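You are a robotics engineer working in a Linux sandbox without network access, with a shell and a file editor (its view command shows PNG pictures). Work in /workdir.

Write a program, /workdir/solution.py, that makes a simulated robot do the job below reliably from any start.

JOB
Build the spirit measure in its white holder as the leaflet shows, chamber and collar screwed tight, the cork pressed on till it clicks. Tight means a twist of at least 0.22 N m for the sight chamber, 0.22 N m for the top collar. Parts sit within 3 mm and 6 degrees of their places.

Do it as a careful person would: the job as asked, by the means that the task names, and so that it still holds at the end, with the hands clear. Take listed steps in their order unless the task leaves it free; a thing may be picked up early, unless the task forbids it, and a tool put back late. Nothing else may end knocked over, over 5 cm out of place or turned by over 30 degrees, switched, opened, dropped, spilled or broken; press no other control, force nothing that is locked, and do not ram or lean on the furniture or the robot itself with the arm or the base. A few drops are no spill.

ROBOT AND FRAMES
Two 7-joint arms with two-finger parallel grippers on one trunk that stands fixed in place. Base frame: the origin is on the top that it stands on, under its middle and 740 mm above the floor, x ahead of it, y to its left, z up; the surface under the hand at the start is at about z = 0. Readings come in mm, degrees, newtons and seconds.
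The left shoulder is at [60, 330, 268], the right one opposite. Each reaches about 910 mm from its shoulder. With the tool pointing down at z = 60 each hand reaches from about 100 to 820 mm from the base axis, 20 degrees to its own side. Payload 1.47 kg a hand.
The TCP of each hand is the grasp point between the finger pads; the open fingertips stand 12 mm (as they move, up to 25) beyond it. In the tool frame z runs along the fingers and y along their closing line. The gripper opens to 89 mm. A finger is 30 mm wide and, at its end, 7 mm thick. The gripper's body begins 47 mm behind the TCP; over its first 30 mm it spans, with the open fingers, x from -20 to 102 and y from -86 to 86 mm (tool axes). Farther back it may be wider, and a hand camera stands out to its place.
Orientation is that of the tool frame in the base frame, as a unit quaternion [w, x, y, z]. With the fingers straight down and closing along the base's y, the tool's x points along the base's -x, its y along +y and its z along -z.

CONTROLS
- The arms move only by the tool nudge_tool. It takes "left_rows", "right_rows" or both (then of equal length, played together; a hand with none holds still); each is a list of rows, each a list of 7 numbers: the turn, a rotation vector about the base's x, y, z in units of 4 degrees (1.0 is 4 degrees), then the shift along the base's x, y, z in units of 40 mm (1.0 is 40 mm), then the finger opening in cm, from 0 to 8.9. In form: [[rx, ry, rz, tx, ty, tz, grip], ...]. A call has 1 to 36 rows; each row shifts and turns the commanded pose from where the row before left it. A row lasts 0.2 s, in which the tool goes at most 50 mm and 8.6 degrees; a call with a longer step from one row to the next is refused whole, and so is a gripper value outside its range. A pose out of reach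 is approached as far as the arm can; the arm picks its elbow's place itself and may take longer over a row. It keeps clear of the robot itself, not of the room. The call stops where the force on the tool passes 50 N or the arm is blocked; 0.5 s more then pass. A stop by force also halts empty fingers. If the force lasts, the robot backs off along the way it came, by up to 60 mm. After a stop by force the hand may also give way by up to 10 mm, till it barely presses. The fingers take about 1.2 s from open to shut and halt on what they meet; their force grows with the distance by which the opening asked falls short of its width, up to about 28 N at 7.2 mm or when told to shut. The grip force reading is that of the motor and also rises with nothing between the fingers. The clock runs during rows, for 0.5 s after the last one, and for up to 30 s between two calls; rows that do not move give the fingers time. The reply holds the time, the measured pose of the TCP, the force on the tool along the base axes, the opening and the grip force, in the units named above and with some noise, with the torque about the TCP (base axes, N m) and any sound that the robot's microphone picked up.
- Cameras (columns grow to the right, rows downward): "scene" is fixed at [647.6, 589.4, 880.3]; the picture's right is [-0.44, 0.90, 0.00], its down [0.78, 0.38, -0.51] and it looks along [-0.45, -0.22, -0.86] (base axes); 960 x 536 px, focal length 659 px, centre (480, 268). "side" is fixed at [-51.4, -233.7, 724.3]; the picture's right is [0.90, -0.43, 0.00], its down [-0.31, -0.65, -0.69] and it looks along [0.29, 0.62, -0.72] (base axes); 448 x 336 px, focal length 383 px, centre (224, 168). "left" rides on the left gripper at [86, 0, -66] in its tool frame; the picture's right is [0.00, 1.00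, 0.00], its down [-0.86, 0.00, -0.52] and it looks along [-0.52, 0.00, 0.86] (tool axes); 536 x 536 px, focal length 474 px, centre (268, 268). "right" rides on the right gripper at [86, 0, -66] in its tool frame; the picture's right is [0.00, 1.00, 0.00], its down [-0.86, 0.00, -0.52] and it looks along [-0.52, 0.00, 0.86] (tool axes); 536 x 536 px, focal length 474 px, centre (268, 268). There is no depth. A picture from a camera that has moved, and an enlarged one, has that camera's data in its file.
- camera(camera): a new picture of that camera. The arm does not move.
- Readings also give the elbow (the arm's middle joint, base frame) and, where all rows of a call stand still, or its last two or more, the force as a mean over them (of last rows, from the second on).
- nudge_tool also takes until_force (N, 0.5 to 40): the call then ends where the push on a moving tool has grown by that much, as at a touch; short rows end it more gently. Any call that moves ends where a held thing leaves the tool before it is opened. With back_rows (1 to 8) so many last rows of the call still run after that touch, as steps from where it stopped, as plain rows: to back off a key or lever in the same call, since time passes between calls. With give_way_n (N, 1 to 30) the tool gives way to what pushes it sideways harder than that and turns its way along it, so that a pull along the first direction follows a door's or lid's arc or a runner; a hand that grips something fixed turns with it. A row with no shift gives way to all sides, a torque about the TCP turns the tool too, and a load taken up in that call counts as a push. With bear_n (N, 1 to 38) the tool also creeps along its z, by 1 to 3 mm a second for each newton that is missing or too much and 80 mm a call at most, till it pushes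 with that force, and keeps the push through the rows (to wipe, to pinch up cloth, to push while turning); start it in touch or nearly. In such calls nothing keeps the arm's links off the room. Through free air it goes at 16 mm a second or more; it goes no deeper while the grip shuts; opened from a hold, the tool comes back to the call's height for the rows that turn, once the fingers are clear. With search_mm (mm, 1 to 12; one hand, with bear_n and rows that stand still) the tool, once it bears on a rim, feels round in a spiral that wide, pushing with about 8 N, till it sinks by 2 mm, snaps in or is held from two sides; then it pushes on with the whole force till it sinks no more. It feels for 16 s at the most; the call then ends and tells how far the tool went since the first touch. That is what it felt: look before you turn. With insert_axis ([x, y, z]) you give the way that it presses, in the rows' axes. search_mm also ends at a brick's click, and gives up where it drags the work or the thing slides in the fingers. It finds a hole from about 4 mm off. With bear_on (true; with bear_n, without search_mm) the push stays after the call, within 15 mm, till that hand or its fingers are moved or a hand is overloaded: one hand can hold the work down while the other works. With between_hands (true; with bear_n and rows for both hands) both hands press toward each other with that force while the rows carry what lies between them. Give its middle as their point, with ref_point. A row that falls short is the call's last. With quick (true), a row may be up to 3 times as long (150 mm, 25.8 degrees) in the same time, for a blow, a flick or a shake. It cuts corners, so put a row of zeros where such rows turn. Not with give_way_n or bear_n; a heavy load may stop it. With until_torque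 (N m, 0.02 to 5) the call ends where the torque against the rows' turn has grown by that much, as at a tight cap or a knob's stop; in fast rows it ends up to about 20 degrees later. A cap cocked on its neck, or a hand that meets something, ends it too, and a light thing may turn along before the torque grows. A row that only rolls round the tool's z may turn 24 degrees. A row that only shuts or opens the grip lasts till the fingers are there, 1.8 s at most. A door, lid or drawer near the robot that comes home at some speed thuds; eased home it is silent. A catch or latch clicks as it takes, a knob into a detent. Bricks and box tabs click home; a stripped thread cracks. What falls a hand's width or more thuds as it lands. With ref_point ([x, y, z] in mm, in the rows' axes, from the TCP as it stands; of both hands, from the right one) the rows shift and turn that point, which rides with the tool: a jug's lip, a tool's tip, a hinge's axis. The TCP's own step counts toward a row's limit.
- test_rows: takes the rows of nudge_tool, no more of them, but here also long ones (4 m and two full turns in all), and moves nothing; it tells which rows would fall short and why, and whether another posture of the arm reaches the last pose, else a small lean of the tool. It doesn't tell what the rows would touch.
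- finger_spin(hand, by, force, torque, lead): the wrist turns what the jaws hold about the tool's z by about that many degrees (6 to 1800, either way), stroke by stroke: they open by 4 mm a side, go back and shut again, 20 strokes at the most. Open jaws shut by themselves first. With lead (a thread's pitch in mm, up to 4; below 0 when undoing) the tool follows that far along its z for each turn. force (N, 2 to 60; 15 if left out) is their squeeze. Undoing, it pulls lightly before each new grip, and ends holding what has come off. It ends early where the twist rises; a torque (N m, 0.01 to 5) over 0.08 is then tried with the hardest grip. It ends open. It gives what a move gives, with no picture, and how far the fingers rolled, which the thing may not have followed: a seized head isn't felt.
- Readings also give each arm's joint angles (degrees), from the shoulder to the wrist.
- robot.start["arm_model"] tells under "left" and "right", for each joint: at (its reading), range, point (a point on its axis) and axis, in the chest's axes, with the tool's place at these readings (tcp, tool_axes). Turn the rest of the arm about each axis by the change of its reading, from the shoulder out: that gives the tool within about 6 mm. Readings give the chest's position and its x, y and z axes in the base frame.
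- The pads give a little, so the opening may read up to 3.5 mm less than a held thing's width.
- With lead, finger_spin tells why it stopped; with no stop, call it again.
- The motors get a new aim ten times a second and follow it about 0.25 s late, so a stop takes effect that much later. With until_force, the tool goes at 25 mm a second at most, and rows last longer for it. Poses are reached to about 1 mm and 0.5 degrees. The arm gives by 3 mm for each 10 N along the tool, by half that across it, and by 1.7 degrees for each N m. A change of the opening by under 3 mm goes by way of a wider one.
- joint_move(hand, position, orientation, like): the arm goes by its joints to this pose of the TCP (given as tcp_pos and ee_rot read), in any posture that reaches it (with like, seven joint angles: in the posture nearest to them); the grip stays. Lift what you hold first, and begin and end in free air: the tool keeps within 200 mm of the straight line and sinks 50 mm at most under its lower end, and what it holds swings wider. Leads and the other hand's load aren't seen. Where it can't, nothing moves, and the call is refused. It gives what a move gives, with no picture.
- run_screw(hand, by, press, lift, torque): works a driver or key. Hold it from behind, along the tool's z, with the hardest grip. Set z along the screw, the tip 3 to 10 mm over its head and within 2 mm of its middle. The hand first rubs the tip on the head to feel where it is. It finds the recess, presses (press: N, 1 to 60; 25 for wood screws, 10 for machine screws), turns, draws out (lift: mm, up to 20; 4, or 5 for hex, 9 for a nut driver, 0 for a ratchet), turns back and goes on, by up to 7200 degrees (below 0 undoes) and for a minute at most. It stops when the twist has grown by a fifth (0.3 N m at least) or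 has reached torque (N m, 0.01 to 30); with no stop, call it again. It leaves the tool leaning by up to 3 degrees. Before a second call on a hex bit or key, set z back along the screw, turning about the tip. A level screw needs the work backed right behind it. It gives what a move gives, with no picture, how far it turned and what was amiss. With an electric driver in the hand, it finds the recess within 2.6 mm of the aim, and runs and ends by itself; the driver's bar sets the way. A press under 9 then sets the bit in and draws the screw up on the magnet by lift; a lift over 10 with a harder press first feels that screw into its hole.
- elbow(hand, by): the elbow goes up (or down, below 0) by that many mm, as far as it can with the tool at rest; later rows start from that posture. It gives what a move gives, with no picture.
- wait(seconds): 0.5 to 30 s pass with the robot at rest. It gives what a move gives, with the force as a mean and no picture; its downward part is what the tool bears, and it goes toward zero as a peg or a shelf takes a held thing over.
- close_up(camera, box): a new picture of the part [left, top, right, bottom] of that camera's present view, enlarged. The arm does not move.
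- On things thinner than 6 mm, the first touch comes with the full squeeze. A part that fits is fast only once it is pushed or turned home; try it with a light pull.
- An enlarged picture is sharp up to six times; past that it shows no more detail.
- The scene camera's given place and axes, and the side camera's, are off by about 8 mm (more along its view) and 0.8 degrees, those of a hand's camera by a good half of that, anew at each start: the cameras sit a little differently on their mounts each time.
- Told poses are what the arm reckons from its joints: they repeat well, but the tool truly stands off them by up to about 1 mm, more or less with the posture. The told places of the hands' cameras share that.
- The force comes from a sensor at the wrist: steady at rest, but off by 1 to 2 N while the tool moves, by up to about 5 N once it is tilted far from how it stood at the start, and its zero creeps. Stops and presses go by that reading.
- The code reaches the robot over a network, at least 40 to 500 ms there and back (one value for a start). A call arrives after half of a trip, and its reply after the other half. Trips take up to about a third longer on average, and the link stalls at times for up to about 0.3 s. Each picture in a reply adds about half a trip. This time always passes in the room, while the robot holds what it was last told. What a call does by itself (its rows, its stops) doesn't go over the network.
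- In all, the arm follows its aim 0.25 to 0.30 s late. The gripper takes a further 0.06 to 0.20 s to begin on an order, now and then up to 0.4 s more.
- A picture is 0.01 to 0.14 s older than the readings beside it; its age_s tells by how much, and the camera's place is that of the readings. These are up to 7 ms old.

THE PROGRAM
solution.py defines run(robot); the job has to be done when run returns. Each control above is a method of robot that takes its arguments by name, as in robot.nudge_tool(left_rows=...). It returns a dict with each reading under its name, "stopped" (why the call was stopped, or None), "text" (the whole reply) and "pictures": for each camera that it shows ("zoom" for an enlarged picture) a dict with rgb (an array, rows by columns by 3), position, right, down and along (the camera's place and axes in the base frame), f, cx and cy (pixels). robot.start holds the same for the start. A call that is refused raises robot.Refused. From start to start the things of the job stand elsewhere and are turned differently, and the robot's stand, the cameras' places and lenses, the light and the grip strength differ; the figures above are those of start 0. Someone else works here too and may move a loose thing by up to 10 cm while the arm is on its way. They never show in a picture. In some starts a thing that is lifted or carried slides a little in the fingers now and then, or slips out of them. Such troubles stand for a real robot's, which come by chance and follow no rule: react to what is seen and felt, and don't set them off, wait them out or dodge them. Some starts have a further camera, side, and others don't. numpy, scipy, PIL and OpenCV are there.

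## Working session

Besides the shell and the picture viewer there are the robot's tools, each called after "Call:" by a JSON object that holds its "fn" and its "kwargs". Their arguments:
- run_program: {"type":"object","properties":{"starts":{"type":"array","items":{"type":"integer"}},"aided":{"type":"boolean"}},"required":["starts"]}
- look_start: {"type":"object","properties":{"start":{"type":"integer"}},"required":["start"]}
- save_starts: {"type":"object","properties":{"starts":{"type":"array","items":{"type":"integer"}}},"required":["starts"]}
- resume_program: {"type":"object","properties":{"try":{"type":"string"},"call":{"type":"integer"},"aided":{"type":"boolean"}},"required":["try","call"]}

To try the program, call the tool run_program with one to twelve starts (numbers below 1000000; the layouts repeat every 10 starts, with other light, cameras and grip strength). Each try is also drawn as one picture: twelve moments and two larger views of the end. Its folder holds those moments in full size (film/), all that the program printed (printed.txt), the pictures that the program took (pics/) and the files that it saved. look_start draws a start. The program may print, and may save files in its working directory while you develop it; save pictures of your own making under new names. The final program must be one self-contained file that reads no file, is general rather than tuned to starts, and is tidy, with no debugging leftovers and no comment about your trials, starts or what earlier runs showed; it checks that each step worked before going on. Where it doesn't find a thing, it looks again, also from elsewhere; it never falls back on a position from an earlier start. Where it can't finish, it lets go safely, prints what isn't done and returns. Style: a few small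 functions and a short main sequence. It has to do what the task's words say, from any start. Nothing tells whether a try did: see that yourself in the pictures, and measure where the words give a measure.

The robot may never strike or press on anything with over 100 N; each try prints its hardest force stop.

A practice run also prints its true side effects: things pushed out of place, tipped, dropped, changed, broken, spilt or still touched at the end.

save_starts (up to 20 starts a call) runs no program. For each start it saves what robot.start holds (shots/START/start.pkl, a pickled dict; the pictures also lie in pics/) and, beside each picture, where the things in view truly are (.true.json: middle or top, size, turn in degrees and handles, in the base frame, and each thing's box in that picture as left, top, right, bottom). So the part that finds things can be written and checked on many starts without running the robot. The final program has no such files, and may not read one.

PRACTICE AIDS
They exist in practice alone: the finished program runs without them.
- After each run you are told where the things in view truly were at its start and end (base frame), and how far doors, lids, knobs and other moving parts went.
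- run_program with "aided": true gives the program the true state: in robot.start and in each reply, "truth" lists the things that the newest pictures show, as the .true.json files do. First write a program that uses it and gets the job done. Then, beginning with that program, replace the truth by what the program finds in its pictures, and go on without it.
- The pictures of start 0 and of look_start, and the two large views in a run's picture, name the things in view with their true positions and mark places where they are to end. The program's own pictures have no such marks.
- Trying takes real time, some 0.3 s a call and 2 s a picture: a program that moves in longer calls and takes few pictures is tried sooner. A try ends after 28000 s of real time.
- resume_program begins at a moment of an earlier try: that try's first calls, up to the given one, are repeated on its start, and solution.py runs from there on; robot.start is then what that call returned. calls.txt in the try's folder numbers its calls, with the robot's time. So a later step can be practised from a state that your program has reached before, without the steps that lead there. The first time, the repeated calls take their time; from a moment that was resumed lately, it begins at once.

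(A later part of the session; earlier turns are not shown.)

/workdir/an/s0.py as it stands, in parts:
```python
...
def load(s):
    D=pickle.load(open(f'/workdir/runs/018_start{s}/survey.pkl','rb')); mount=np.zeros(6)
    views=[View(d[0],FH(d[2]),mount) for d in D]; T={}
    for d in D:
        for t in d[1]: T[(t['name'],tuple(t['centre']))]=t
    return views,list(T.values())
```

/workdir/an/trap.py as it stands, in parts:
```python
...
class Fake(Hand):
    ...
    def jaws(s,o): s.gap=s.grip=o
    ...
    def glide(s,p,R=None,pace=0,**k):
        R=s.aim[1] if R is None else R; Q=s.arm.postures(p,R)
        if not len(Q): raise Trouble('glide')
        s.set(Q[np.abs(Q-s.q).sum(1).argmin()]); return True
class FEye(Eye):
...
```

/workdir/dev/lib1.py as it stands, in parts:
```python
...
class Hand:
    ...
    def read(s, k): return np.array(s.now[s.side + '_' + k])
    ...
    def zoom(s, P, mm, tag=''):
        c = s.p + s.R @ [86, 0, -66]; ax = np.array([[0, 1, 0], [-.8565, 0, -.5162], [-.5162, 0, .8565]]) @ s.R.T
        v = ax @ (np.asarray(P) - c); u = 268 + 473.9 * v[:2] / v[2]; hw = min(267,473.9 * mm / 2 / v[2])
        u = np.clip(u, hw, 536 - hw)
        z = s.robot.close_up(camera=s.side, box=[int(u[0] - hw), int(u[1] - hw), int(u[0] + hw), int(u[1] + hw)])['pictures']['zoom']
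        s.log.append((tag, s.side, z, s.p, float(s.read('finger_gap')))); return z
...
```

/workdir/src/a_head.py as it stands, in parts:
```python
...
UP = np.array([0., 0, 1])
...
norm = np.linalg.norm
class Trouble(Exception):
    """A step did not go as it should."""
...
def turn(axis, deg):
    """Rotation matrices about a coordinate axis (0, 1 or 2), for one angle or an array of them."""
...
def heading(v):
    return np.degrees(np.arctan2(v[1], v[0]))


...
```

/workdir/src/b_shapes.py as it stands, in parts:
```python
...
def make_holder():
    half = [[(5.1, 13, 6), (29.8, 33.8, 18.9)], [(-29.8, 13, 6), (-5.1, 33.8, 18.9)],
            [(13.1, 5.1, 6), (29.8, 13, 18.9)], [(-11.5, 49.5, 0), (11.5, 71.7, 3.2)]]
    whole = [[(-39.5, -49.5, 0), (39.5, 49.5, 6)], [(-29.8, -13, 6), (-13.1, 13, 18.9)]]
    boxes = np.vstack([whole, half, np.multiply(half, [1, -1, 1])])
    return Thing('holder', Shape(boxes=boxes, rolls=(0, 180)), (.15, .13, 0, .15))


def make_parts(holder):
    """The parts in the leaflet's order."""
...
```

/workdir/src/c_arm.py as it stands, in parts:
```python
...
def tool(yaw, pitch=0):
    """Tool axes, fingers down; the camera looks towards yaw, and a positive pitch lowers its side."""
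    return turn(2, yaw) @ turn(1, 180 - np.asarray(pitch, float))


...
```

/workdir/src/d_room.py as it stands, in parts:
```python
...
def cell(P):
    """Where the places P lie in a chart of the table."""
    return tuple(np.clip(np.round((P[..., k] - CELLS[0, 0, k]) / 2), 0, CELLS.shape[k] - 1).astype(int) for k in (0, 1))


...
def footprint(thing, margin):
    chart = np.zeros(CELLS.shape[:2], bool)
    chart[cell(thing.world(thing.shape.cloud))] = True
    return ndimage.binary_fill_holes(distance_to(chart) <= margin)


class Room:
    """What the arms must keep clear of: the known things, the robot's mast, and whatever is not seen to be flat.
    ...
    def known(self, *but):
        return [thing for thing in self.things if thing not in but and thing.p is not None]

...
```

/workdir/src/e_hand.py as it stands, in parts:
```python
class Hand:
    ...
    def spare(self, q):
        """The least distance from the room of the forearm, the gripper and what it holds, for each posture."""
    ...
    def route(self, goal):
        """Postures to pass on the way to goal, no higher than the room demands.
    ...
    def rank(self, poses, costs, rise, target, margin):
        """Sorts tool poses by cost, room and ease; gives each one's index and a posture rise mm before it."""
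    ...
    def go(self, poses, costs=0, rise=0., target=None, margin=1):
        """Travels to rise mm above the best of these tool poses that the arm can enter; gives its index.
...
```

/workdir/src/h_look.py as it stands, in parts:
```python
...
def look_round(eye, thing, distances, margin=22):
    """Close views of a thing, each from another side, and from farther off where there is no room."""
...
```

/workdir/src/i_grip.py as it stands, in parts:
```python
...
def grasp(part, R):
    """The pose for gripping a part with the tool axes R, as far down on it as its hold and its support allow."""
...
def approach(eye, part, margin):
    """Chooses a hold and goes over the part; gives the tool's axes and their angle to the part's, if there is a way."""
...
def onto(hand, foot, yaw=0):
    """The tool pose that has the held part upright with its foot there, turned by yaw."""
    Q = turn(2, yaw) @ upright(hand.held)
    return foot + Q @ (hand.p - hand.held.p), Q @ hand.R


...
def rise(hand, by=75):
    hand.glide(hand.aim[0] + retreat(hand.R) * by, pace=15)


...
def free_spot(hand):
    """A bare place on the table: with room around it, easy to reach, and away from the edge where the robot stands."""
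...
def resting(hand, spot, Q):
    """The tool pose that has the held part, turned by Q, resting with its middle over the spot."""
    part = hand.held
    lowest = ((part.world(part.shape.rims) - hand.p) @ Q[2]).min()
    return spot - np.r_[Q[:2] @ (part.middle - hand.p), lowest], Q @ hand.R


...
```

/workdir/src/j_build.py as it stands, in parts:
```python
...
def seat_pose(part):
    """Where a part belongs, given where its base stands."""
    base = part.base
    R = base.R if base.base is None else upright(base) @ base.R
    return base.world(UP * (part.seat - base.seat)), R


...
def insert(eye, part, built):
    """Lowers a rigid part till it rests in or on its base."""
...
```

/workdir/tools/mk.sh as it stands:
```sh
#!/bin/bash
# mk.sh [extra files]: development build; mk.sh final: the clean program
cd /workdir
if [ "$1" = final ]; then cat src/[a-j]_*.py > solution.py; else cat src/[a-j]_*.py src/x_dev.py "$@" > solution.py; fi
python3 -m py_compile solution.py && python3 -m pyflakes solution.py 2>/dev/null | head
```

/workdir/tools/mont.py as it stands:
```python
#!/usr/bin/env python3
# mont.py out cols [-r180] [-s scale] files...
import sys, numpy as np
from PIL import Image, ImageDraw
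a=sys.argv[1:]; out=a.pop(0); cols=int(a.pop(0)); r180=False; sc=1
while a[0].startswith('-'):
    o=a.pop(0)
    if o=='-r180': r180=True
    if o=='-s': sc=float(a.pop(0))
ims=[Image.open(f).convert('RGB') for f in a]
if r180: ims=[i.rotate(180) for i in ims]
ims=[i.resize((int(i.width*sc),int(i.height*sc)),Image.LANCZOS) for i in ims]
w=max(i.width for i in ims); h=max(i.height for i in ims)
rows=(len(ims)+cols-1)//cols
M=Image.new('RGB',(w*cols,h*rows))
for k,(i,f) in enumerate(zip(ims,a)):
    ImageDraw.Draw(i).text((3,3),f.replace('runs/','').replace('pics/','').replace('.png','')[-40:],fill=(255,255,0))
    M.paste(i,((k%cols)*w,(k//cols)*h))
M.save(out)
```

```bash
cd /workdir; cat an/mont.py; for r in 064_start300 065_start307 065_start308 065_start311 065_start310 064_start304; do echo $r $(grep -E "finger_spin" runs/$r/calls.txt | awk '{print $1}' | tr '\n' ' ') : $(ls runs/$r/pics | grep -c "zoom.png") zooms; done; ls runs/065_start308/pics | grep png | tr '\n' ' ' | cut -c1-1800
```

```text
import sys,cv2,numpy as np
run=sys.argv[1]; ims=[]
for n in sys.argv[2:]:
    im=cv2.imread(f'/workdir/runs/{run}/pics/{int(n):03d}_zoom.png'); im=cv2.resize((255*(im/255.)**.75).astype(np.uint8)[::-1,::-1],(320,320),interpolation=cv2.INTER_AREA); cv2.putText(im,n,(3,20),0,.7,(0,255,255),2); ims.append(im)
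while len(ims)%5: ims.append(np.zeros_like(ims[0]))
cv2.imwrite('/tmp/a.png',np.vstack([np.hstack(ims[i:i+5]) for i in range(0,len(ims),5)]))
064_start300 213 270 271 : 75 zooms
065_start307 329 385 : 98 zooms
065_start308 258 317 : 78 zooms
065_start311 264 320 : 84 zooms
065_start310 214 271 272 : 83 zooms
064_start304 353 408 : 95 zooms
000_left.png 000_right.png 000_scene.png 000_side.png 007_left.png 011_left.png 013_left.png 016_left.png 019_left.png 023_left.png 025_left.png 029_left.png 033_left.png 038_left.png 042_left.png 046_zoom.png 050_zoom.png 054_zoom.png 058_zoom.png 061_zoom.png 063_zoom.png 066_zoom.png 070_zoom.png 073_zoom.png 077_zoom.png 079_zoom.png 082_zoom.png 086_zoom.png 088_zoom.png 091_zoom.png 093_zoom.png 097_zoom.png 100_zoom.png 104_zoom.png 106_zoom.png 109_zoom.png 112_zoom.png 118_zoom.png 125_zoom.png 130_zoom.png 132_zoom.png 139_zoom.png 172_zoom.png 179_zoom.png 184_zoom.png 195_zoom.png 202_zoom.png 205_zoom.png 207_zoom.png 214_zoom.png 219_zoom.png 226_zoom.png 229_zoom.png 231_zoom.png 238_zoom.png 243_zoom.png 249_zoom.png 252_zoom.png 255_zoom.png 258_zoom.png 260_zoom.png 262_zoom.png 265_zoom.png 272_zoom.png 278_zoom.png 281_zoom.png 283_zoom.png 290_zoom.png 297_zoom.png 303_zoom.png 309_zoom.png 312_zoom.png 314_zoom.png 318_zoom.png 320_zoom.png 322_zoom.png 325_zoom.png 334_zoom.png 341_zoom.png 344_zoom.png 346_zoom.png 352_zoom.png 359_zoom.png 365_zoom.png 371_zoom.png 375_zoom.png 377_zoom.png 384_zoom.png 389_zoom.png 395_zoom.png 399_zoom.png 401_zoom.png 407_zoom.png 
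```

```bash
cd /workdir; cat > an/mont2.py <<'F'
import sys,cv2,glob,numpy as np
def zooms(run):
    calls=[l.split() for l in open(f'runs/{run}/calls.txt') if l[0].isdigit()]
    files=sorted(glob.glob(f'runs/{run}/pics/*_zoom.png'),key=lambda f:int(f.split('/')[-1][:-9]))
    nums=[int(c[0]) for c in calls if c[3]=='close_up']; assert len(nums)==len(files)
    return calls,nums,files
def tile(f,tag):
    im=cv2.imread(f); im=cv2.resize((255*(im/255.)**.75).astype(np.uint8)[::-1,::-1],(260,260),interpolation=cv2.INTER_AREA); cv2.putText(im,tag,(3,18),0,.55,(0,255,255),2); return im
if __name__=='__main__':
    rows=[]
    for run in sys.argv[1:]:
        calls,nums,files=zooms(run); spin=next(int(c[0]) for c in calls if c[3]=='finger_spin'); k=sum(n<spin for n in nums)
        rows.append(np.hstack([tile(files[i],f'{run[-3:]} #{nums[i]}') for i in (k-6,k-2,k-1,k,len(files)-1)]))
    cv2.imwrite('/tmp/a.png',np.vstack(rows))
F
python3 an/mont2.py 064_start300 065_start307 065_start308 065_start311
```

```text
(no output)
```

View /tmp/a.png

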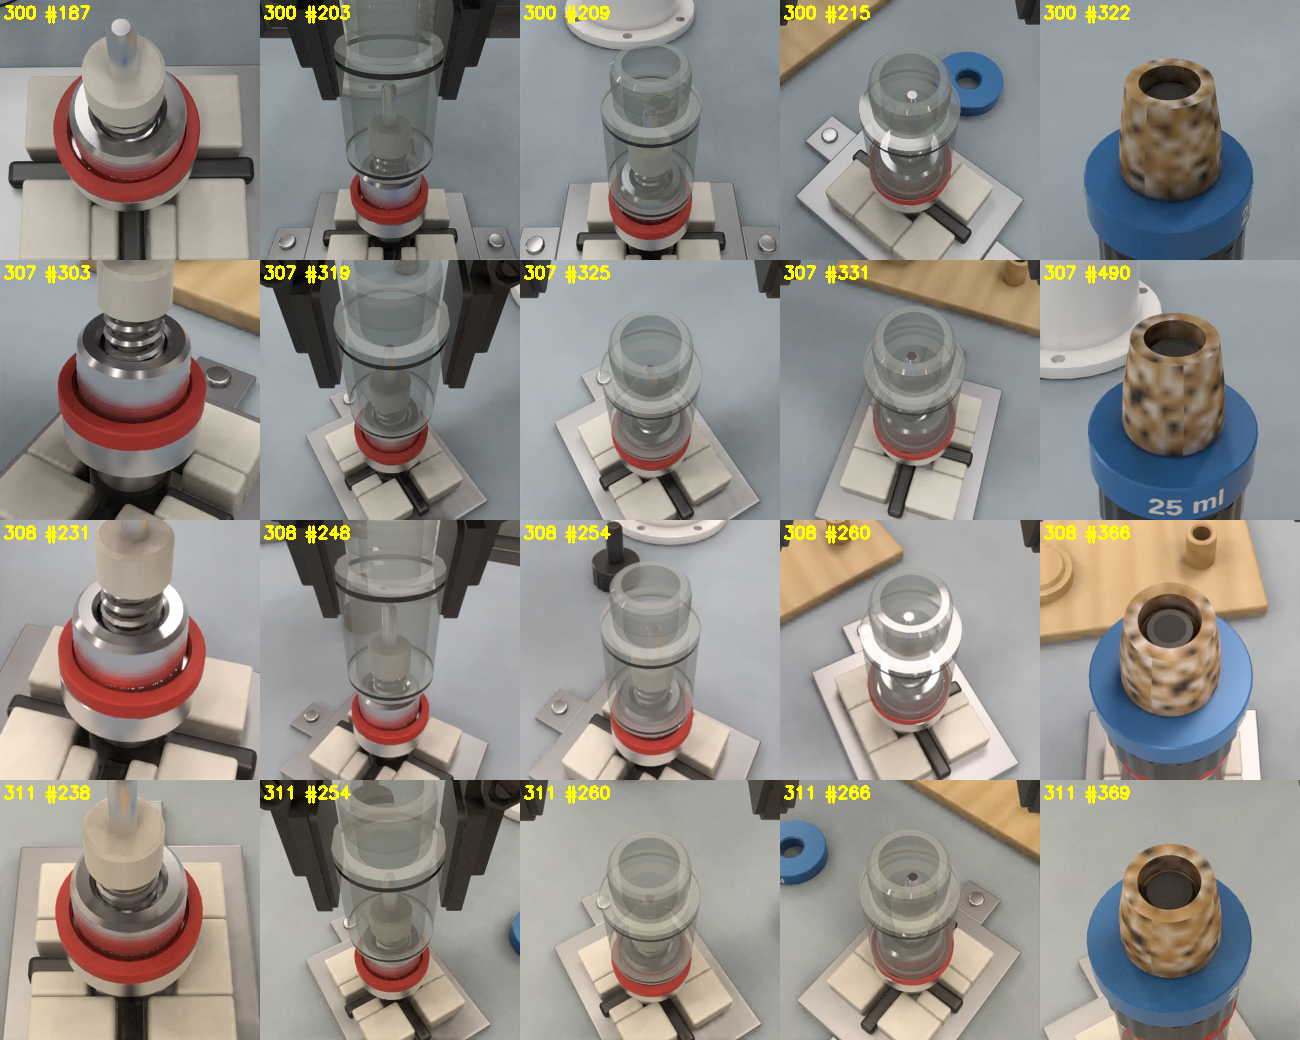

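```bash
cd /workdir; cat > /tmp/m.py <<'F'
import sys; sys.path.insert(0,'/workdir/an')
from mont2 import *
rows=[]
for run in ('064_start304','065_start307','065_start310'):
    calls,nums,files=zooms(run); cams=[int(c[0]) for c in calls if c[3]=='camera']
    starts=[c for p,c in zip([-99]+cams,cams) if c-p>14][1:]; print(run,starts)
    for s in starts:
        k=sum(n<s for n in nums); rows.append(np.hstack([tile(files[i],f'{run[-3:]} #{nums[i]}') for i in range(k-3,k+4)]))
cv2.imwrite('/tmp/a.png',np.vstack(rows))
F
python3 /tmp/m.py
```

```text
064_start304 [158, 266]
065_start307 [144, 405]
065_start310 [328]
```

View /tmp/a.png

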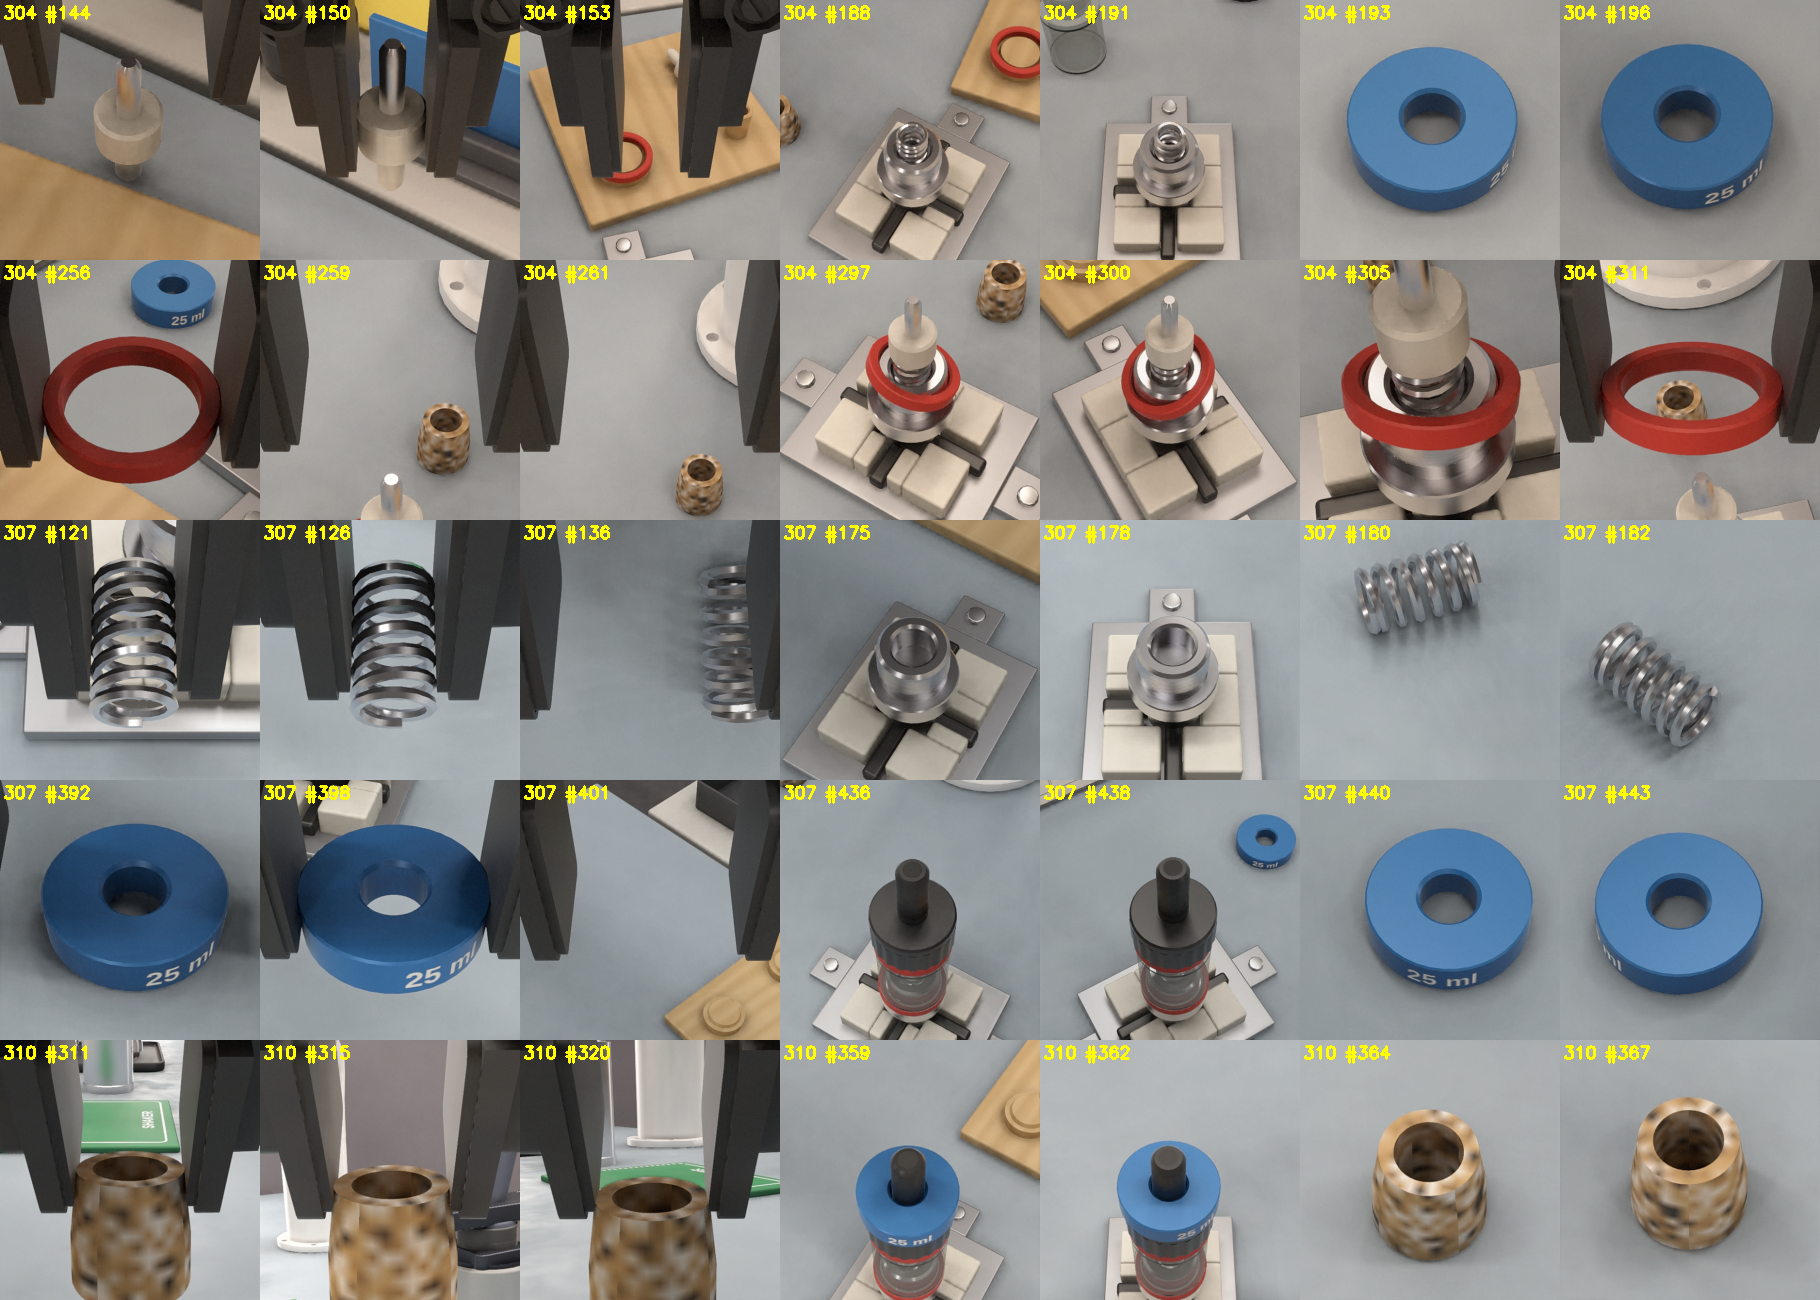

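```bash
cd /workdir; tools/mk.sh
```

```text
(no output)
```

Call:
{"fn": "run_program", "kwargs": {"starts": [240,243,244,245,246,248], "aided": true}}

```text
start 240: the program ran to its end; ended at 773 s after 379 calls; force stops 0; side effects: none; picture: runs/066_start240/film.png
truly, at the start (base frame, mm): valve body middle [121.0, 202.0, 30.0], turned -70.0 degrees; valve spring middle [196.0, 595.0, 13.0], turned -118.0 degrees; plunger middle [147.0, 558.0, 25.0], turned 119.0 degrees; chamber seal middle [318.0, 580.0, 21.0], turned -3.0 degrees; chamber seal middle [314.0, 500.0, 21.0], turned -3.0 degrees; size ring middle [389.0, 370.0, 6.0], turned -146.0 degrees; sight chamber middle [221.0, 296.0, 34.0], turned -58.0 degrees; top collar middle [97.0, 79.0, 27.0], turned 56.0 degrees; bottle cork middle [216.0, 356.0, 13.0], turned -73.0 degrees; linen organiser middle [152.0, 860.0, 18.0], turned -180.0 degrees; measure leaflet middle [611.0, 313.0, 133.0], turned -89.0 degrees; shaker mat middle [255.0, -15.0, 3.0], turned -90.0 degrees; shaker leaflet middle [559.0, -230.0, 133.0], turned -90.0 degrees; small shaker middle [250.0, -203.0, 68.0], turned -90.0 degrees; divider middle [380.0, 695.0, 34.0], turned 180.0 degrees; divider rest middle [380.0, 695.0, 10.0], turned 180.0 degrees
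truly, at the end (base frame, mm): valve body middle [312.0, 350.0, 36.0], turned -89.0 degrees; valve spring middle [305.0, 350.0, 65.0], turned -173.0 degrees; plunger middle [305.0, 350.0, 83.0], turned 60.0 degrees; chamber seal middle [304.0, 350.0, 49.0], turned -48.0 degrees; chamber seal middle [305.0, 350.0, 105.0], turned 14.0 degrees; size ring middle [305.0, 350.0, 134.0], turned -152.0 degrees; sight chamber middle [305.0, 350.0, 86.0], turned -53.0 degrees; top collar middle [305.0, 350.0, 135.0], turned 72.0 degrees; bottle cork middle [305.0, 350.0, 153.0], turned -46.0 degrees; measure leaflet middle [611.0, 313.0, 133.0], turned -89.0 degrees; drying board middle [356.0, 537.0, 16.0], turned -93.0 degrees; grip block middle [335.0, -430.0, 61.0], turned -90.0 degrees; mixing ball middle [335.0, -508.0, 26.0], turned 0.0 degrees; shaker tray middle [285.0, -430.0, 7.0], turned -90.0 degrees; neck seal middle [335.0, -352.0, 9.0], turned 0.0 degrees; divider middle [380.0, 695.0, 34.0], turned 180.0 degrees
Setback: the cork is no longer where it was
t=773 real=812 calls=379

start 243: the program ran to its end; ended at 663 s after 319 calls; force stops 0; side effects: none; picture: runs/066_start243/film.png
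truly, at the start (base frame, mm): valve body middle [371.0, 240.0, 30.0], turned -103.0 degrees; valve spring middle [232.0, 281.0, 13.0], turned 61.0 degrees; plunger middle [366.0, 477.0, 25.0], turned 156.0 degrees; chamber seal middle [222.0, 433.0, 21.0], turned 1.0 degrees; chamber seal middle [224.0, 353.0, 21.0], turned 1.0 degrees; size ring middle [159.0, 109.0, 6.0], turned -174.0 degrees; sight chamber middle [176.0, -11.0, 34.0], turned -133.0 degrees; top collar middle [37.0, 179.0, 27.0], turned -21.0 degrees; bottle cork middle [223.0, 229.0, 13.0], turned -46.0 degrees; divider middle [380.0, 545.0, 34.0], turned 180.0 degrees; straw cup middle [513.0, 550.0, 35.0], turned 0.0 degrees; divider rest middle [380.0, 545.0, 10.0], turned 180.0 degrees; measure leaflet middle [578.0, 154.0, 133.0], turned -96.0 degrees; drying board middle [263.0, 393.0, 16.0], turned -89.0 degrees; green polishing cloth middle [649.0, 617.0, 14.0], its own corners [[731.0, 545.0, 5.0], [714.0, 698.0, 2.0], [568.0, 692.0, 1.0], [579.0, 538.0, 1.0]], 37% lying open; shaker mat middle [255.0, -165.0, 3.0], turned -90.0 degrees
truly, at the end (base frame, mm): valve body middle [312.0, 200.0, 36.0], turned -89.0 degrees; valve spring middle [305.0, 200.0, 65.0], turned 48.0 degrees; plunger middle [305.0, 199.0, 83.0], turned 114.0 degrees; chamber seal middle [305.0, 200.0, 105.0], turned -56.0 degrees; chamber seal middle [305.0, 199.0, 49.0], turned -28.0 degrees; size ring middle [305.0, 199.0, 134.0], turned -129.0 degrees; sight chamber middle [305.0, 200.0, 86.0], turned -100.0 degrees; top collar middle [305.0, 200.0, 135.0], turned -9.0 degrees; bottle cork middle [305.0, 200.0, 153.0], turned -16.0 degrees; measure leaflet middle [578.0, 154.0, 133.0], turned -96.0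 degrees; grip block middle [335.0, -580.0, 61.0], turned -90.0 degrees; drying board middle [263.0, 393.0, 16.0], turned -89.0 degrees; neck seal middle [335.0, -502.0, 9.0], turned 0.0 degrees; small shaker middle [250.0, -353.0, 68.0], turned -90.0 degrees; mixing ball middle [335.0, -658.0, 26.0], turned 0.0 degrees; shaker tray middle [285.0, -580.0, 7.0], turned -90.0 degrees
t=663 real=741 calls=319

start 244: the program ran to its end; ended at 892 s after 385 calls; force stops 0; side effects: none; picture: runs/066_start244/film.png
truly, at the start (base frame, mm): valve body middle [94.0, 223.0, 30.0], turned 82.0 degrees; valve spring middle [225.0, 561.0, 13.0], turned -162.0 degrees; plunger middle [364.0, 549.0, 25.0], turned -43.0 degrees; chamber seal middle [306.0, 497.0, 21.0], turned 8.0 degrees; chamber seal middle [318.0, 418.0, 21.0], turned 8.0 degrees; size ring middle [425.0, 280.0, 6.0], turned 66.0 degrees; sight chamber middle [368.0, 191.0, 34.0], turned 141.0 degrees; top collar middle [249.0, 122.0, 27.0], turned 150.0 degrees; bottle cork middle [208.0, 301.0, 13.0], turned -6.0 degrees; linen organiser middle [152.0, 810.0, 18.0], turned -180.0 degrees; shaker mat middle [255.0, -65.0, 3.0], turned -90.0 degrees; measure leaflet middle [593.0, 321.0, 133.0], turned -91.0 degrees; divider middle [380.0, 645.0, 34.0], turned 180.0 degrees; small shaker middle [250.0, -253.0, 68.0], turned -90.0 degrees; divider rest middle [380.0, 645.0, 10.0], turned 180.0 degrees; shaker leaflet middle [559.0, -280.0, 133.0], turned -90.0 degrees
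truly, at the end (base frame, mm): valve body middle [312.0, 299.0, 36.0], turned -90.0 degrees; valve spring middle [305.0, 299.0, 65.0], turned 140.0 degrees; plunger middle [306.0, 299.0, 83.0], turned -84.0 degrees; chamber seal middle [306.0, 299.0, 49.0], turned -36.0 degrees; chamber seal middle [306.0, 299.0, 105.0], turned -23.0 degrees; size ring middle [306.0, 299.0, 134.0], turned -160.0 degrees; sight chamber middle [305.0, 299.0, 86.0], turned 143.0 degrees; top collar middle [305.0, 299.0, 135.0], turned -177.0 degrees; bottle cork middle [305.0, 299.0, 153.0], turned 22.0 degrees; measure leaflet middle [593.0, 321.0, 133.0], turned -91.0 degrees; drying board middle [352.0, 463.0, 16.0], turned -82.0 degrees; grip block middle [335.0, -480.0, 61.0], turned -90.0 degrees; mixing ball middle [335.0, -558.0, 26.0], turned 0.0 degrees; shaker tray middle [285.0, -480.0, 7.0], turned -90.0 degrees; neck seal middle [335.0, -402.0, 9.0], turned 0.0 degrees; shaker mat middle [255.0, -65.0, 3.0], turned -90.0 degrees
Setback: the size ring is no longer where it was
t=892 real=896 calls=385

start 245: the program ran to its end; ended at 695 s after 314 calls; force stops 0; side effects: none; picture: runs/066_start245/film.png
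truly, at the start (base frame, mm): valve body middle [137.0, 519.0, 30.0], turned -98.0 degrees; valve spring middle [363.0, 798.0, 13.0], turned 42.0 degrees; plunger middle [356.0, 554.0, 25.0], turned -173.0 degrees; chamber seal middle [182.0, 737.0, 21.0], turned 1.0 degrees; chamber seal middle [183.0, 658.0, 21.0], turned 1.0 degrees; size ring middle [55.0, 780.0, 6.0], turned 16.0 degrees; sight chamber middle [341.0, 468.0, 34.0], turned -158.0 degrees; top collar middle [17.0, 547.0, 27.0], turned -166.0 degrees; bottle cork middle [344.0, 303.0, 13.0], turned -99.0 degrees; drying board middle [222.0, 698.0, 16.0], turned -89.0 degrees; shaker leaflet middle [509.0, -30.0, 133.0], turned -90.0 degrees; small shaker middle [200.0, -3.0, 68.0], turned -90.0 degrees; divider middle [330.0, 895.0, 34.0], turned 180.0 degrees; divider rest middle [330.0, 895.0, 10.0], turned 180.0 degrees; linen organiser middle [102.0, 1060.0, 18.0], turned -180.0 degrees; shaker mat middle [205.0, 185.0, 3.0], turned -90.0 degrees
truly, at the end (base frame, mm): valve body middle [262.0, 550.0, 36.0], turned -89.0 degrees; valve spring middle [255.0, 551.0, 65.0], turned 30.0 degrees; plunger middle [255.0, 551.0, 83.0], turned -155.0 degrees; chamber seal middle [255.0, 550.0, 49.0], turned -27.0 degrees; chamber seal middle [255.0, 551.0, 105.0], turned -29.0 degrees; size ring middle [256.0, 551.0, 134.0], turned -28.0 degrees; sight chamber middle [255.0, 550.0, 86.0], turned -139.0 degrees; top collar middle [255.0, 550.0, 135.0], turned 137.0 degrees; bottle cork middle [255.0, 550.0, 153.0], turned -40.0 degrees; drying board middle [222.0, 698.0, 16.0], turned -89.0 degrees; measure leaflet middle [510.0, 439.0, 133.0], turned -84.0 degrees; divider middle [330.0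, 895.0, 34.0], turned 180.0 degrees; mixing ball middle [285.0, -308.0, 26.0], turned 0.0 degrees; divider rest middle [330.0, 895.0, 10.0], turned 180.0 degrees; grip block middle [285.0, -230.0, 61.0], turned -90.0 degrees
t=695 real=731 calls=314

start 246: the program ran to its end; ended at 651 s after 308 calls; force stops 0; side effects: none; picture: runs/066_start246/film.png
truly, at the start (base frame, mm): valve body middle [247.0, 273.0, 30.0], turned -141.0 degrees; valve spring middle [328.0, 352.0, 19.0], turned -17.0 degrees; plunger middle [252.0, 406.0, 25.0], turned -168.0 degrees; chamber seal middle [144.0, 579.0, 21.0], turned 24.0 degrees; chamber seal middle [176.0, 506.0, 21.0], turned 24.0 degrees; size ring middle [176.0, 383.0, 6.0], turned 47.0 degrees; sight chamber middle [395.0, 276.0, 34.0], turned 160.0 degrees; top collar middle [405.0, 395.0, 27.0], turned 37.0 degrees; bottle cork middle [352.0, 169.0, 13.0], turned -128.0 degrees; shaker leaflet middle [559.0, -180.0, 133.0], turned -90.0 degrees; shaker mat middle [255.0, 35.0, 3.0], turned -90.0 degrees; small shaker middle [250.0, -153.0, 68.0], turned -90.0 degrees; linen organiser middle [152.0, 910.0, 18.0], turned -180.0 degrees; drying board middle [197.0, 558.0, 16.0], turned -66.0 degrees; neck seal middle [335.0, -302.0, 9.0], turned 0.0 degrees; divider middle [380.0, 745.0, 34.0], turned 180.0 degrees
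truly, at the end (base frame, mm): valve body middle [312.0, 400.0, 36.0], turned -89.0 degrees; plunger middle [306.0, 401.0, 83.0], turned -167.0 degrees; chamber seal middle [305.0, 400.0, 105.0], turned -36.0 degrees; chamber seal middle [305.0, 401.0, 49.0], turned -20.0 degrees; size ring middle [305.0, 400.0, 134.0], turned 32.0 degrees; sight chamber middle [305.0, 400.0, 86.0], turned 178.0 degrees; top collar middle [305.0, 400.0, 135.0], turned 26.0 degrees; bottle cork middle [305.0, 400.0, 153.0], turned -84.0 degrees; measure leaflet middle [578.0, 396.0, 133.0], turned -92.0 degrees; drying board middle [197.0, 558.0, 16.0], turned -66.0 degrees; grip block middle [335.0, -380.0, 61.0], turned -90.0 degrees; mixing ball middle [335.0, -458.0, 26.0], turned 0.0 degrees; shaker tray middle [285.0, -380.0, 7.0], turned -90.0 degrees; divider middle [380.0, 745.0, 34.0], turned 180.0 degrees; divider rest middle [380.0, 745.0, 10.0], turned 180.0 degrees; neck seal middle [335.0, -302.0, 9.0], turned 0.0 degrees
t=651 real=717 calls=308

start 248: the program ran to its end; ended at 713 s after 361 calls; force stops 0; side effects: none; picture: runs/066_start248/film.png
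truly, at the start (base frame, mm): valve body middle [115.0, 614.0, 30.0], turned 0.0 degrees; valve spring middle [96.0, 419.0, 13.0], turned 78.0 degrees; plunger middle [141.0, 491.0, 25.0], turned -172.0 degrees; chamber seal middle [225.0, 653.0, 21.0], turned 8.0 degrees; chamber seal middle [236.0, 574.0, 21.0], turned 8.0 degrees; size ring middle [437.0, 436.0, 6.0], turned 60.0 degrees; sight chamber middle [248.0, 317.0, 34.0], turned -178.0 degrees; top collar middle [181.0, 345.0, 27.0], turned 107.0 degrees; bottle cork middle [395.0, 325.0, 13.0], turned -6.0 degrees; shaker mat middle [255.0, 85.0, 3.0], turned -90.0 degrees; small shaker middle [250.0, -103.0, 68.0], turned -90.0 degrees; shaker leaflet middle [559.0, -130.0, 133.0], turned -90.0 degrees; linen organiser middle [152.0, 960.0, 18.0], turned -180.0 degrees; drying board middle [270.0, 619.0, 16.0], turned -82.0 degrees; measure leaflet middle [592.0, 353.0, 133.0], turned -89.0 degrees; divider middle [380.0, 795.0, 34.0], turned 180.0 degrees
truly, at the end (base frame, mm): valve body middle [312.0, 450.0, 36.0], turned -89.0 degrees; chamber seal middle [305.0, 449.0, 49.0], turned -21.0 degrees; chamber seal middle [305.0, 449.0, 105.0], turned -24.0 degrees; size ring middle [305.0, 449.0, 134.0], turned 75.0 degrees; sight chamber middle [305.0, 450.0, 86.0], turned -160.0 degrees; top collar middle [305.0, 450.0, 135.0], turned 111.0 degrees; bottle cork middle [305.0, 450.0, 153.0], turned 24.0 degrees; drying board middle [270.0, 619.0, 16.0], turned -82.0 degrees; measure leaflet middle [592.0, 353.0, 133.0], turned -89.0 degrees; grip block middle [335.0, -330.0, 61.0], turned -90.0 degrees; mixing ball middle [335.0, -408.0, 26.0], turned 0.0 degrees; divider middle [380.0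, 795.0, 34.0], turned 180.0 degrees; shaker tray middle [285.0, -330.0, 7.0], turned -90.0 degrees; divider rest middle [380.0, 795.0, 10.0], turned 180.0 degrees
t=713 real=735 calls=361
```

```bash
cd /workdir; cat > an/trap2.py <<'F'
exec(open('/workdir/an/trap.py').read().split('rng=')[0])
import glob,re
runs=['066_start240','060_start221','061_start232','066_start243','066_start244','066_start245','066_start246','060_start227','066_start248','060_start229']
rng=np.random.default_rng(int(sys.argv[1])); res={}; T0=time.time(); n=0
while time.time()-T0<float(sys.argv[2]):
    run=rng.choice(runs); call=re.findall(r'^ADD valve body call (\d+)',open(f'/workdir/runs/{run}/log.txt',errors='ignore').read(),re.M)[0]
    st=pickle.load(open(f'/workdir/runs/{run}/state_{call}.pkl','rb'))
    holder=make_holder(); parts=make_parts(holder); room=Room([holder,*parts])
    for t,(p,R) in zip(room.things,st['things']): t.p,t.R=p,R
    room.inland=np.float64(st['inland']); room.bare=st['bare']
    k=rng.choice([0,1,2,4,6,7,8]); part=parts[k]; built=parts[:k]
    free=room.bare|footprint(part,14)
    for b in built: free|=footprint(b,14)&(b.floor<3); b.p,b.R=seat_pose(b)
    p0=part.p.copy()
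    for _ in range(50):
        part.p=p0*[1,1,0]+UP*(p0[2]-part.floor if not part.standing else 0)+turn(2,rng.uniform(0,360))[:,0]*rng.uniform(50,100)
        if part.standing: part.R=turn(2,rng.uniform(0,360))
        else: part.p[2]-=part.floor
        if free[footprint(part,6)].mean()>.97: break
    else: continue
    h=Fake(room); eye=FEye(h); stage='look'; t0=time.time(); n+=1
    try:
        look_round(eye,part,(300,300)); stage='out of look'; h.route(np.array([0.,-15,0,110,0,85,0]))
        if rng.random()<.6: h.go([(holder.p+UP*220,tool(y)) for y in range(0,360,30)])
        stage='approach'; way=approach(eye,part,1)
        if not way:
            near=[t for t in room.known(*built) if t.base and t is not part and norm(t.middle-part.middle)<130]
            if any(approach(eye,t,1) for t in near): res['neighbour']=res.get('neighbour',0)+1; print('neighbour',run,part.name,part.p); continue
            way=approach(eye,part,-9); print('last resort',run,part.name,part.p,bool(way))
        if not way: raise Trouble('no way')
        stage='glide'; h.glide(*grasp(part,way[0])); h.jaws(part.hold.width); h.held=part; h.glide(h.aim[0]+14*UP); rise(h,70)
        stage='carry'; yaws=range(0,360,15) if k else [heading(part.base.R[:,0])-heading(part.R[:,0])]
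        if part.standing and abs(way[1])<=30 and part.hold.edge>0: h.go([onto(h,np.r_[holder.p[:2],max(t.top for t in [holder,*built])+8],y) for y in yaws],0,22,part)
        else: stage='carry2'; h.go([resting(h,free_spot(h),turn(2,y)) for y in range(0,360,15)],0,50,part)
        stage='ok'
    except Trouble as e: print(run,part.name,part.p,stage,e,h.q,h.spare(h.q[None]),round(time.time()-t0),flush=True)
    res[stage]=res.get(stage,0)+1
print(res)
F
(OMP_NUM_THREADS=1 timeout 560 python3 an/trap2.py 1 480 > /tmp/t1.txt 2>&1 & OMP_NUM_THREADS=1 timeout 560 python3 an/trap2.py 2 480 > /tmp/t2.txt 2>&1; wait); cat /tmp/t1.txt; echo; cat /tmp/t2.txt
```

```text
066_start245 valve body [144. 461.  82.] carry the arm cannot get there [-67. -32.   2. 159.   6.  83.   7.] [17.] 1
061_start232 sight chamber [369. 112.   0.] glide glide [ 40.   2.  -5. 148.   0.  30.  95.] [-65.] 1
last resort 061_start232 spring [473. 598.   0.] False
061_start232 spring [473. 598.   0.] approach no way [-14. -45.  -1. 155.  -1.  70. 135.] [130.] 1
060_start229 cork [404. 387.   0.] glide glide [ -2.   3.  -7. 154.   1.  23.  95.] [-65.] 1
060_start227 spring [137. 428.   7.] glide glide [ 12.   4. -33. 159. -15.  62. 171.] [-65.] 1
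060_start227 sight chamber [396. 505.   0.] glide glide [-21.   2.  -7. 148.   1.  30. 107.] [-65.] 1
last resort 066_start240 top collar [30. 82.  0.] True
last resort 061_start232 spring [480. 594.   0.] False
061_start232 spring [480. 594.   0.] approach no way [-18. -45.   1. 155.   1.  70. 133.] [130.] 1
{'ok': 306, 'carry': 1, 'glide': 4, 'approach': 2}

last resort 061_start232 spring [500. 602.   0.] False
061_start232 spring [500. 602.   0.] approach no way [ -14.  -45.   -1.  155.   -1.   70. -135.] [130.] 1
last resort 061_start232 spring [494. 605.   0.] False
061_start232 spring [494. 605.   0.] approach no way [-38.  -1.   1. 122.   0.  59. 143.] [114.] 1
066_start246 sight chamber [414. 198.   0.] glide glide [ 12.   2.   9. 148.  -1.  30. -69.] [-65.] 1
066_start248 cork [405. 387.   0.] glide glide [ -2.   3.  -7. 154.   1.  23.  95.] [-65.] 1
066_start243 size ring [132.  30.   0.] glide glide [ 59.   3.  10. 152.  25.  40.  33.] [-65.] 1
066_start244 size ring [378. 298.   0.] glide glide [ -9.   3.  14. 151.   0.  36.   5.] [-65.] 1
last resort 061_start232 spring [489. 617.   0.] False
061_start232 spring [489. 617.   0.] approach no way [-40.   5.  -1. 115.   0.  60. 109.] [114.] 1
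{'ok': 301, 'approach': 3, 'glide': 4}
```

```bash
cd /workdir; cat > /tmp/g.py <<'F'
exec(open('/workdir/an/trap.py').read().split('rng=')[0])
import re
def load(run):
    global st
    call=re.findall(r'^ADD valve body call (\d+)',open(f'/workdir/runs/{run}/log.txt',errors='ignore').read(),re.M)[0]
    st=pickle.load(open(f'/workdir/runs/{run}/state_{call}.pkl','rb'))
    holder=make_holder(); parts=make_parts(holder); room=Room([holder,*parts])
    for t,(p,R) in zip(room.things,st['things']): t.p,t.R=p,R
    room.inland=np.float64(st['inland']); room.bare=st['bare']; return holder,parts,room
ims=[]
for run in ('061_start232','066_start243','066_start245'):
    holder,parts,room=load(run); g=np.clip(128-room.inland*2,0,255).astype(np.uint8); im=np.dstack([g,g,g]); im[room.bare&(room.inland>0)]=(0,0,255)
    for t in parts:
        c=cell(t.p); cv2.circle(im,(int(c[1]),int(c[0])),50,(0,160,0),1)
    ims.append(im[::-1,::-1][60:420,40:560])
cv2.imwrite('/tmp/a.png',np.hstack(ims))
for yaw in range(0,360,20):
    holder,parts,room=load('066_start245'); part=parts[0]; part.p=np.array([144.,461,0]); part.R=turn(2,yaw); h=Fake(room); eye=FEye(h)
    way=approach(eye,part,1)
    try:
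        h.glide(*grasp(part,way[0])); h.jaws(part.hold.width); h.held=part; h.glide(h.aim[0]+14*UP); rise(h,70)
        pose=onto(h,np.r_[holder.p[:2],27],heading(part.base.R[:,0])-heading(part.R[:,0])); print(yaw,way[1],h.q,h.spare(h.q[None]),len(h.rank([pose],np.zeros(1),22,part,1)),end=' ')
        h.go([pose],0,22,part); print('ok')
    except Trouble as e: print(e)
F
OMP_NUM_THREADS=1 python3 /tmp/g.py
```

```text
0 20 [-59. -42.   1. 163.   1.  79.   1.] [18.] 1 ok
20 20 [-59. -42.   1. 163.   1.  79.   1.] [18.] 1 ok
40 20 [-59. -42.   1. 163.   1.  79.   1.] [18.] 1 ok
60 20 [-59. -42.   1. 163.   1.  79.   1.] [18.] 1 ok
80 20 [-59. -42.   1. 163.   1.  79.   1.] [18.] 1 ok
100 20 [-59. -42.   1. 163.   1.  79.   1.] [18.] 1 ok
120 20 [-59. -42.   1. 163.   1.  79.   1.] [18.] 1 ok
140 20 [-65. -42.   1. 164.   5.  79.   9.] [18.] 1 ok
160 30 [-70. -30.  -3. 157.   8.  81.  15.] [17.] 1 ok
180 30 [-78. -33.  -1. 160.  12.  81.  21.] [17.] 1 ok
200 30 [-27. -36.  -4. 162. -17.  82. -23.] [17.] 1 ok
220 30 [-35. -32.  -3. 159. -12.  81. -17.] [17.] 1 ok
240 20 [-50. -42.  -3. 163.  -5.  79.  -5.] [18.] 1 ok
260 20 [-59. -42.   1. 163.   1.  79.   1.] [18.] 1 ok
280 20 [-59. -42.   1. 163.   1.  79.   1.] [18.] 1 ok
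300 20 [-59. -42.   1. 163.   1.  79.   1.] [18.] 1 ok
320 20 [-59. -42.   1. 163.   1.  79.   1.] [18.] 1 ok
340 20 [-59. -42.   1. 163.   1.  79.   1.] [18.] 1 ok
```

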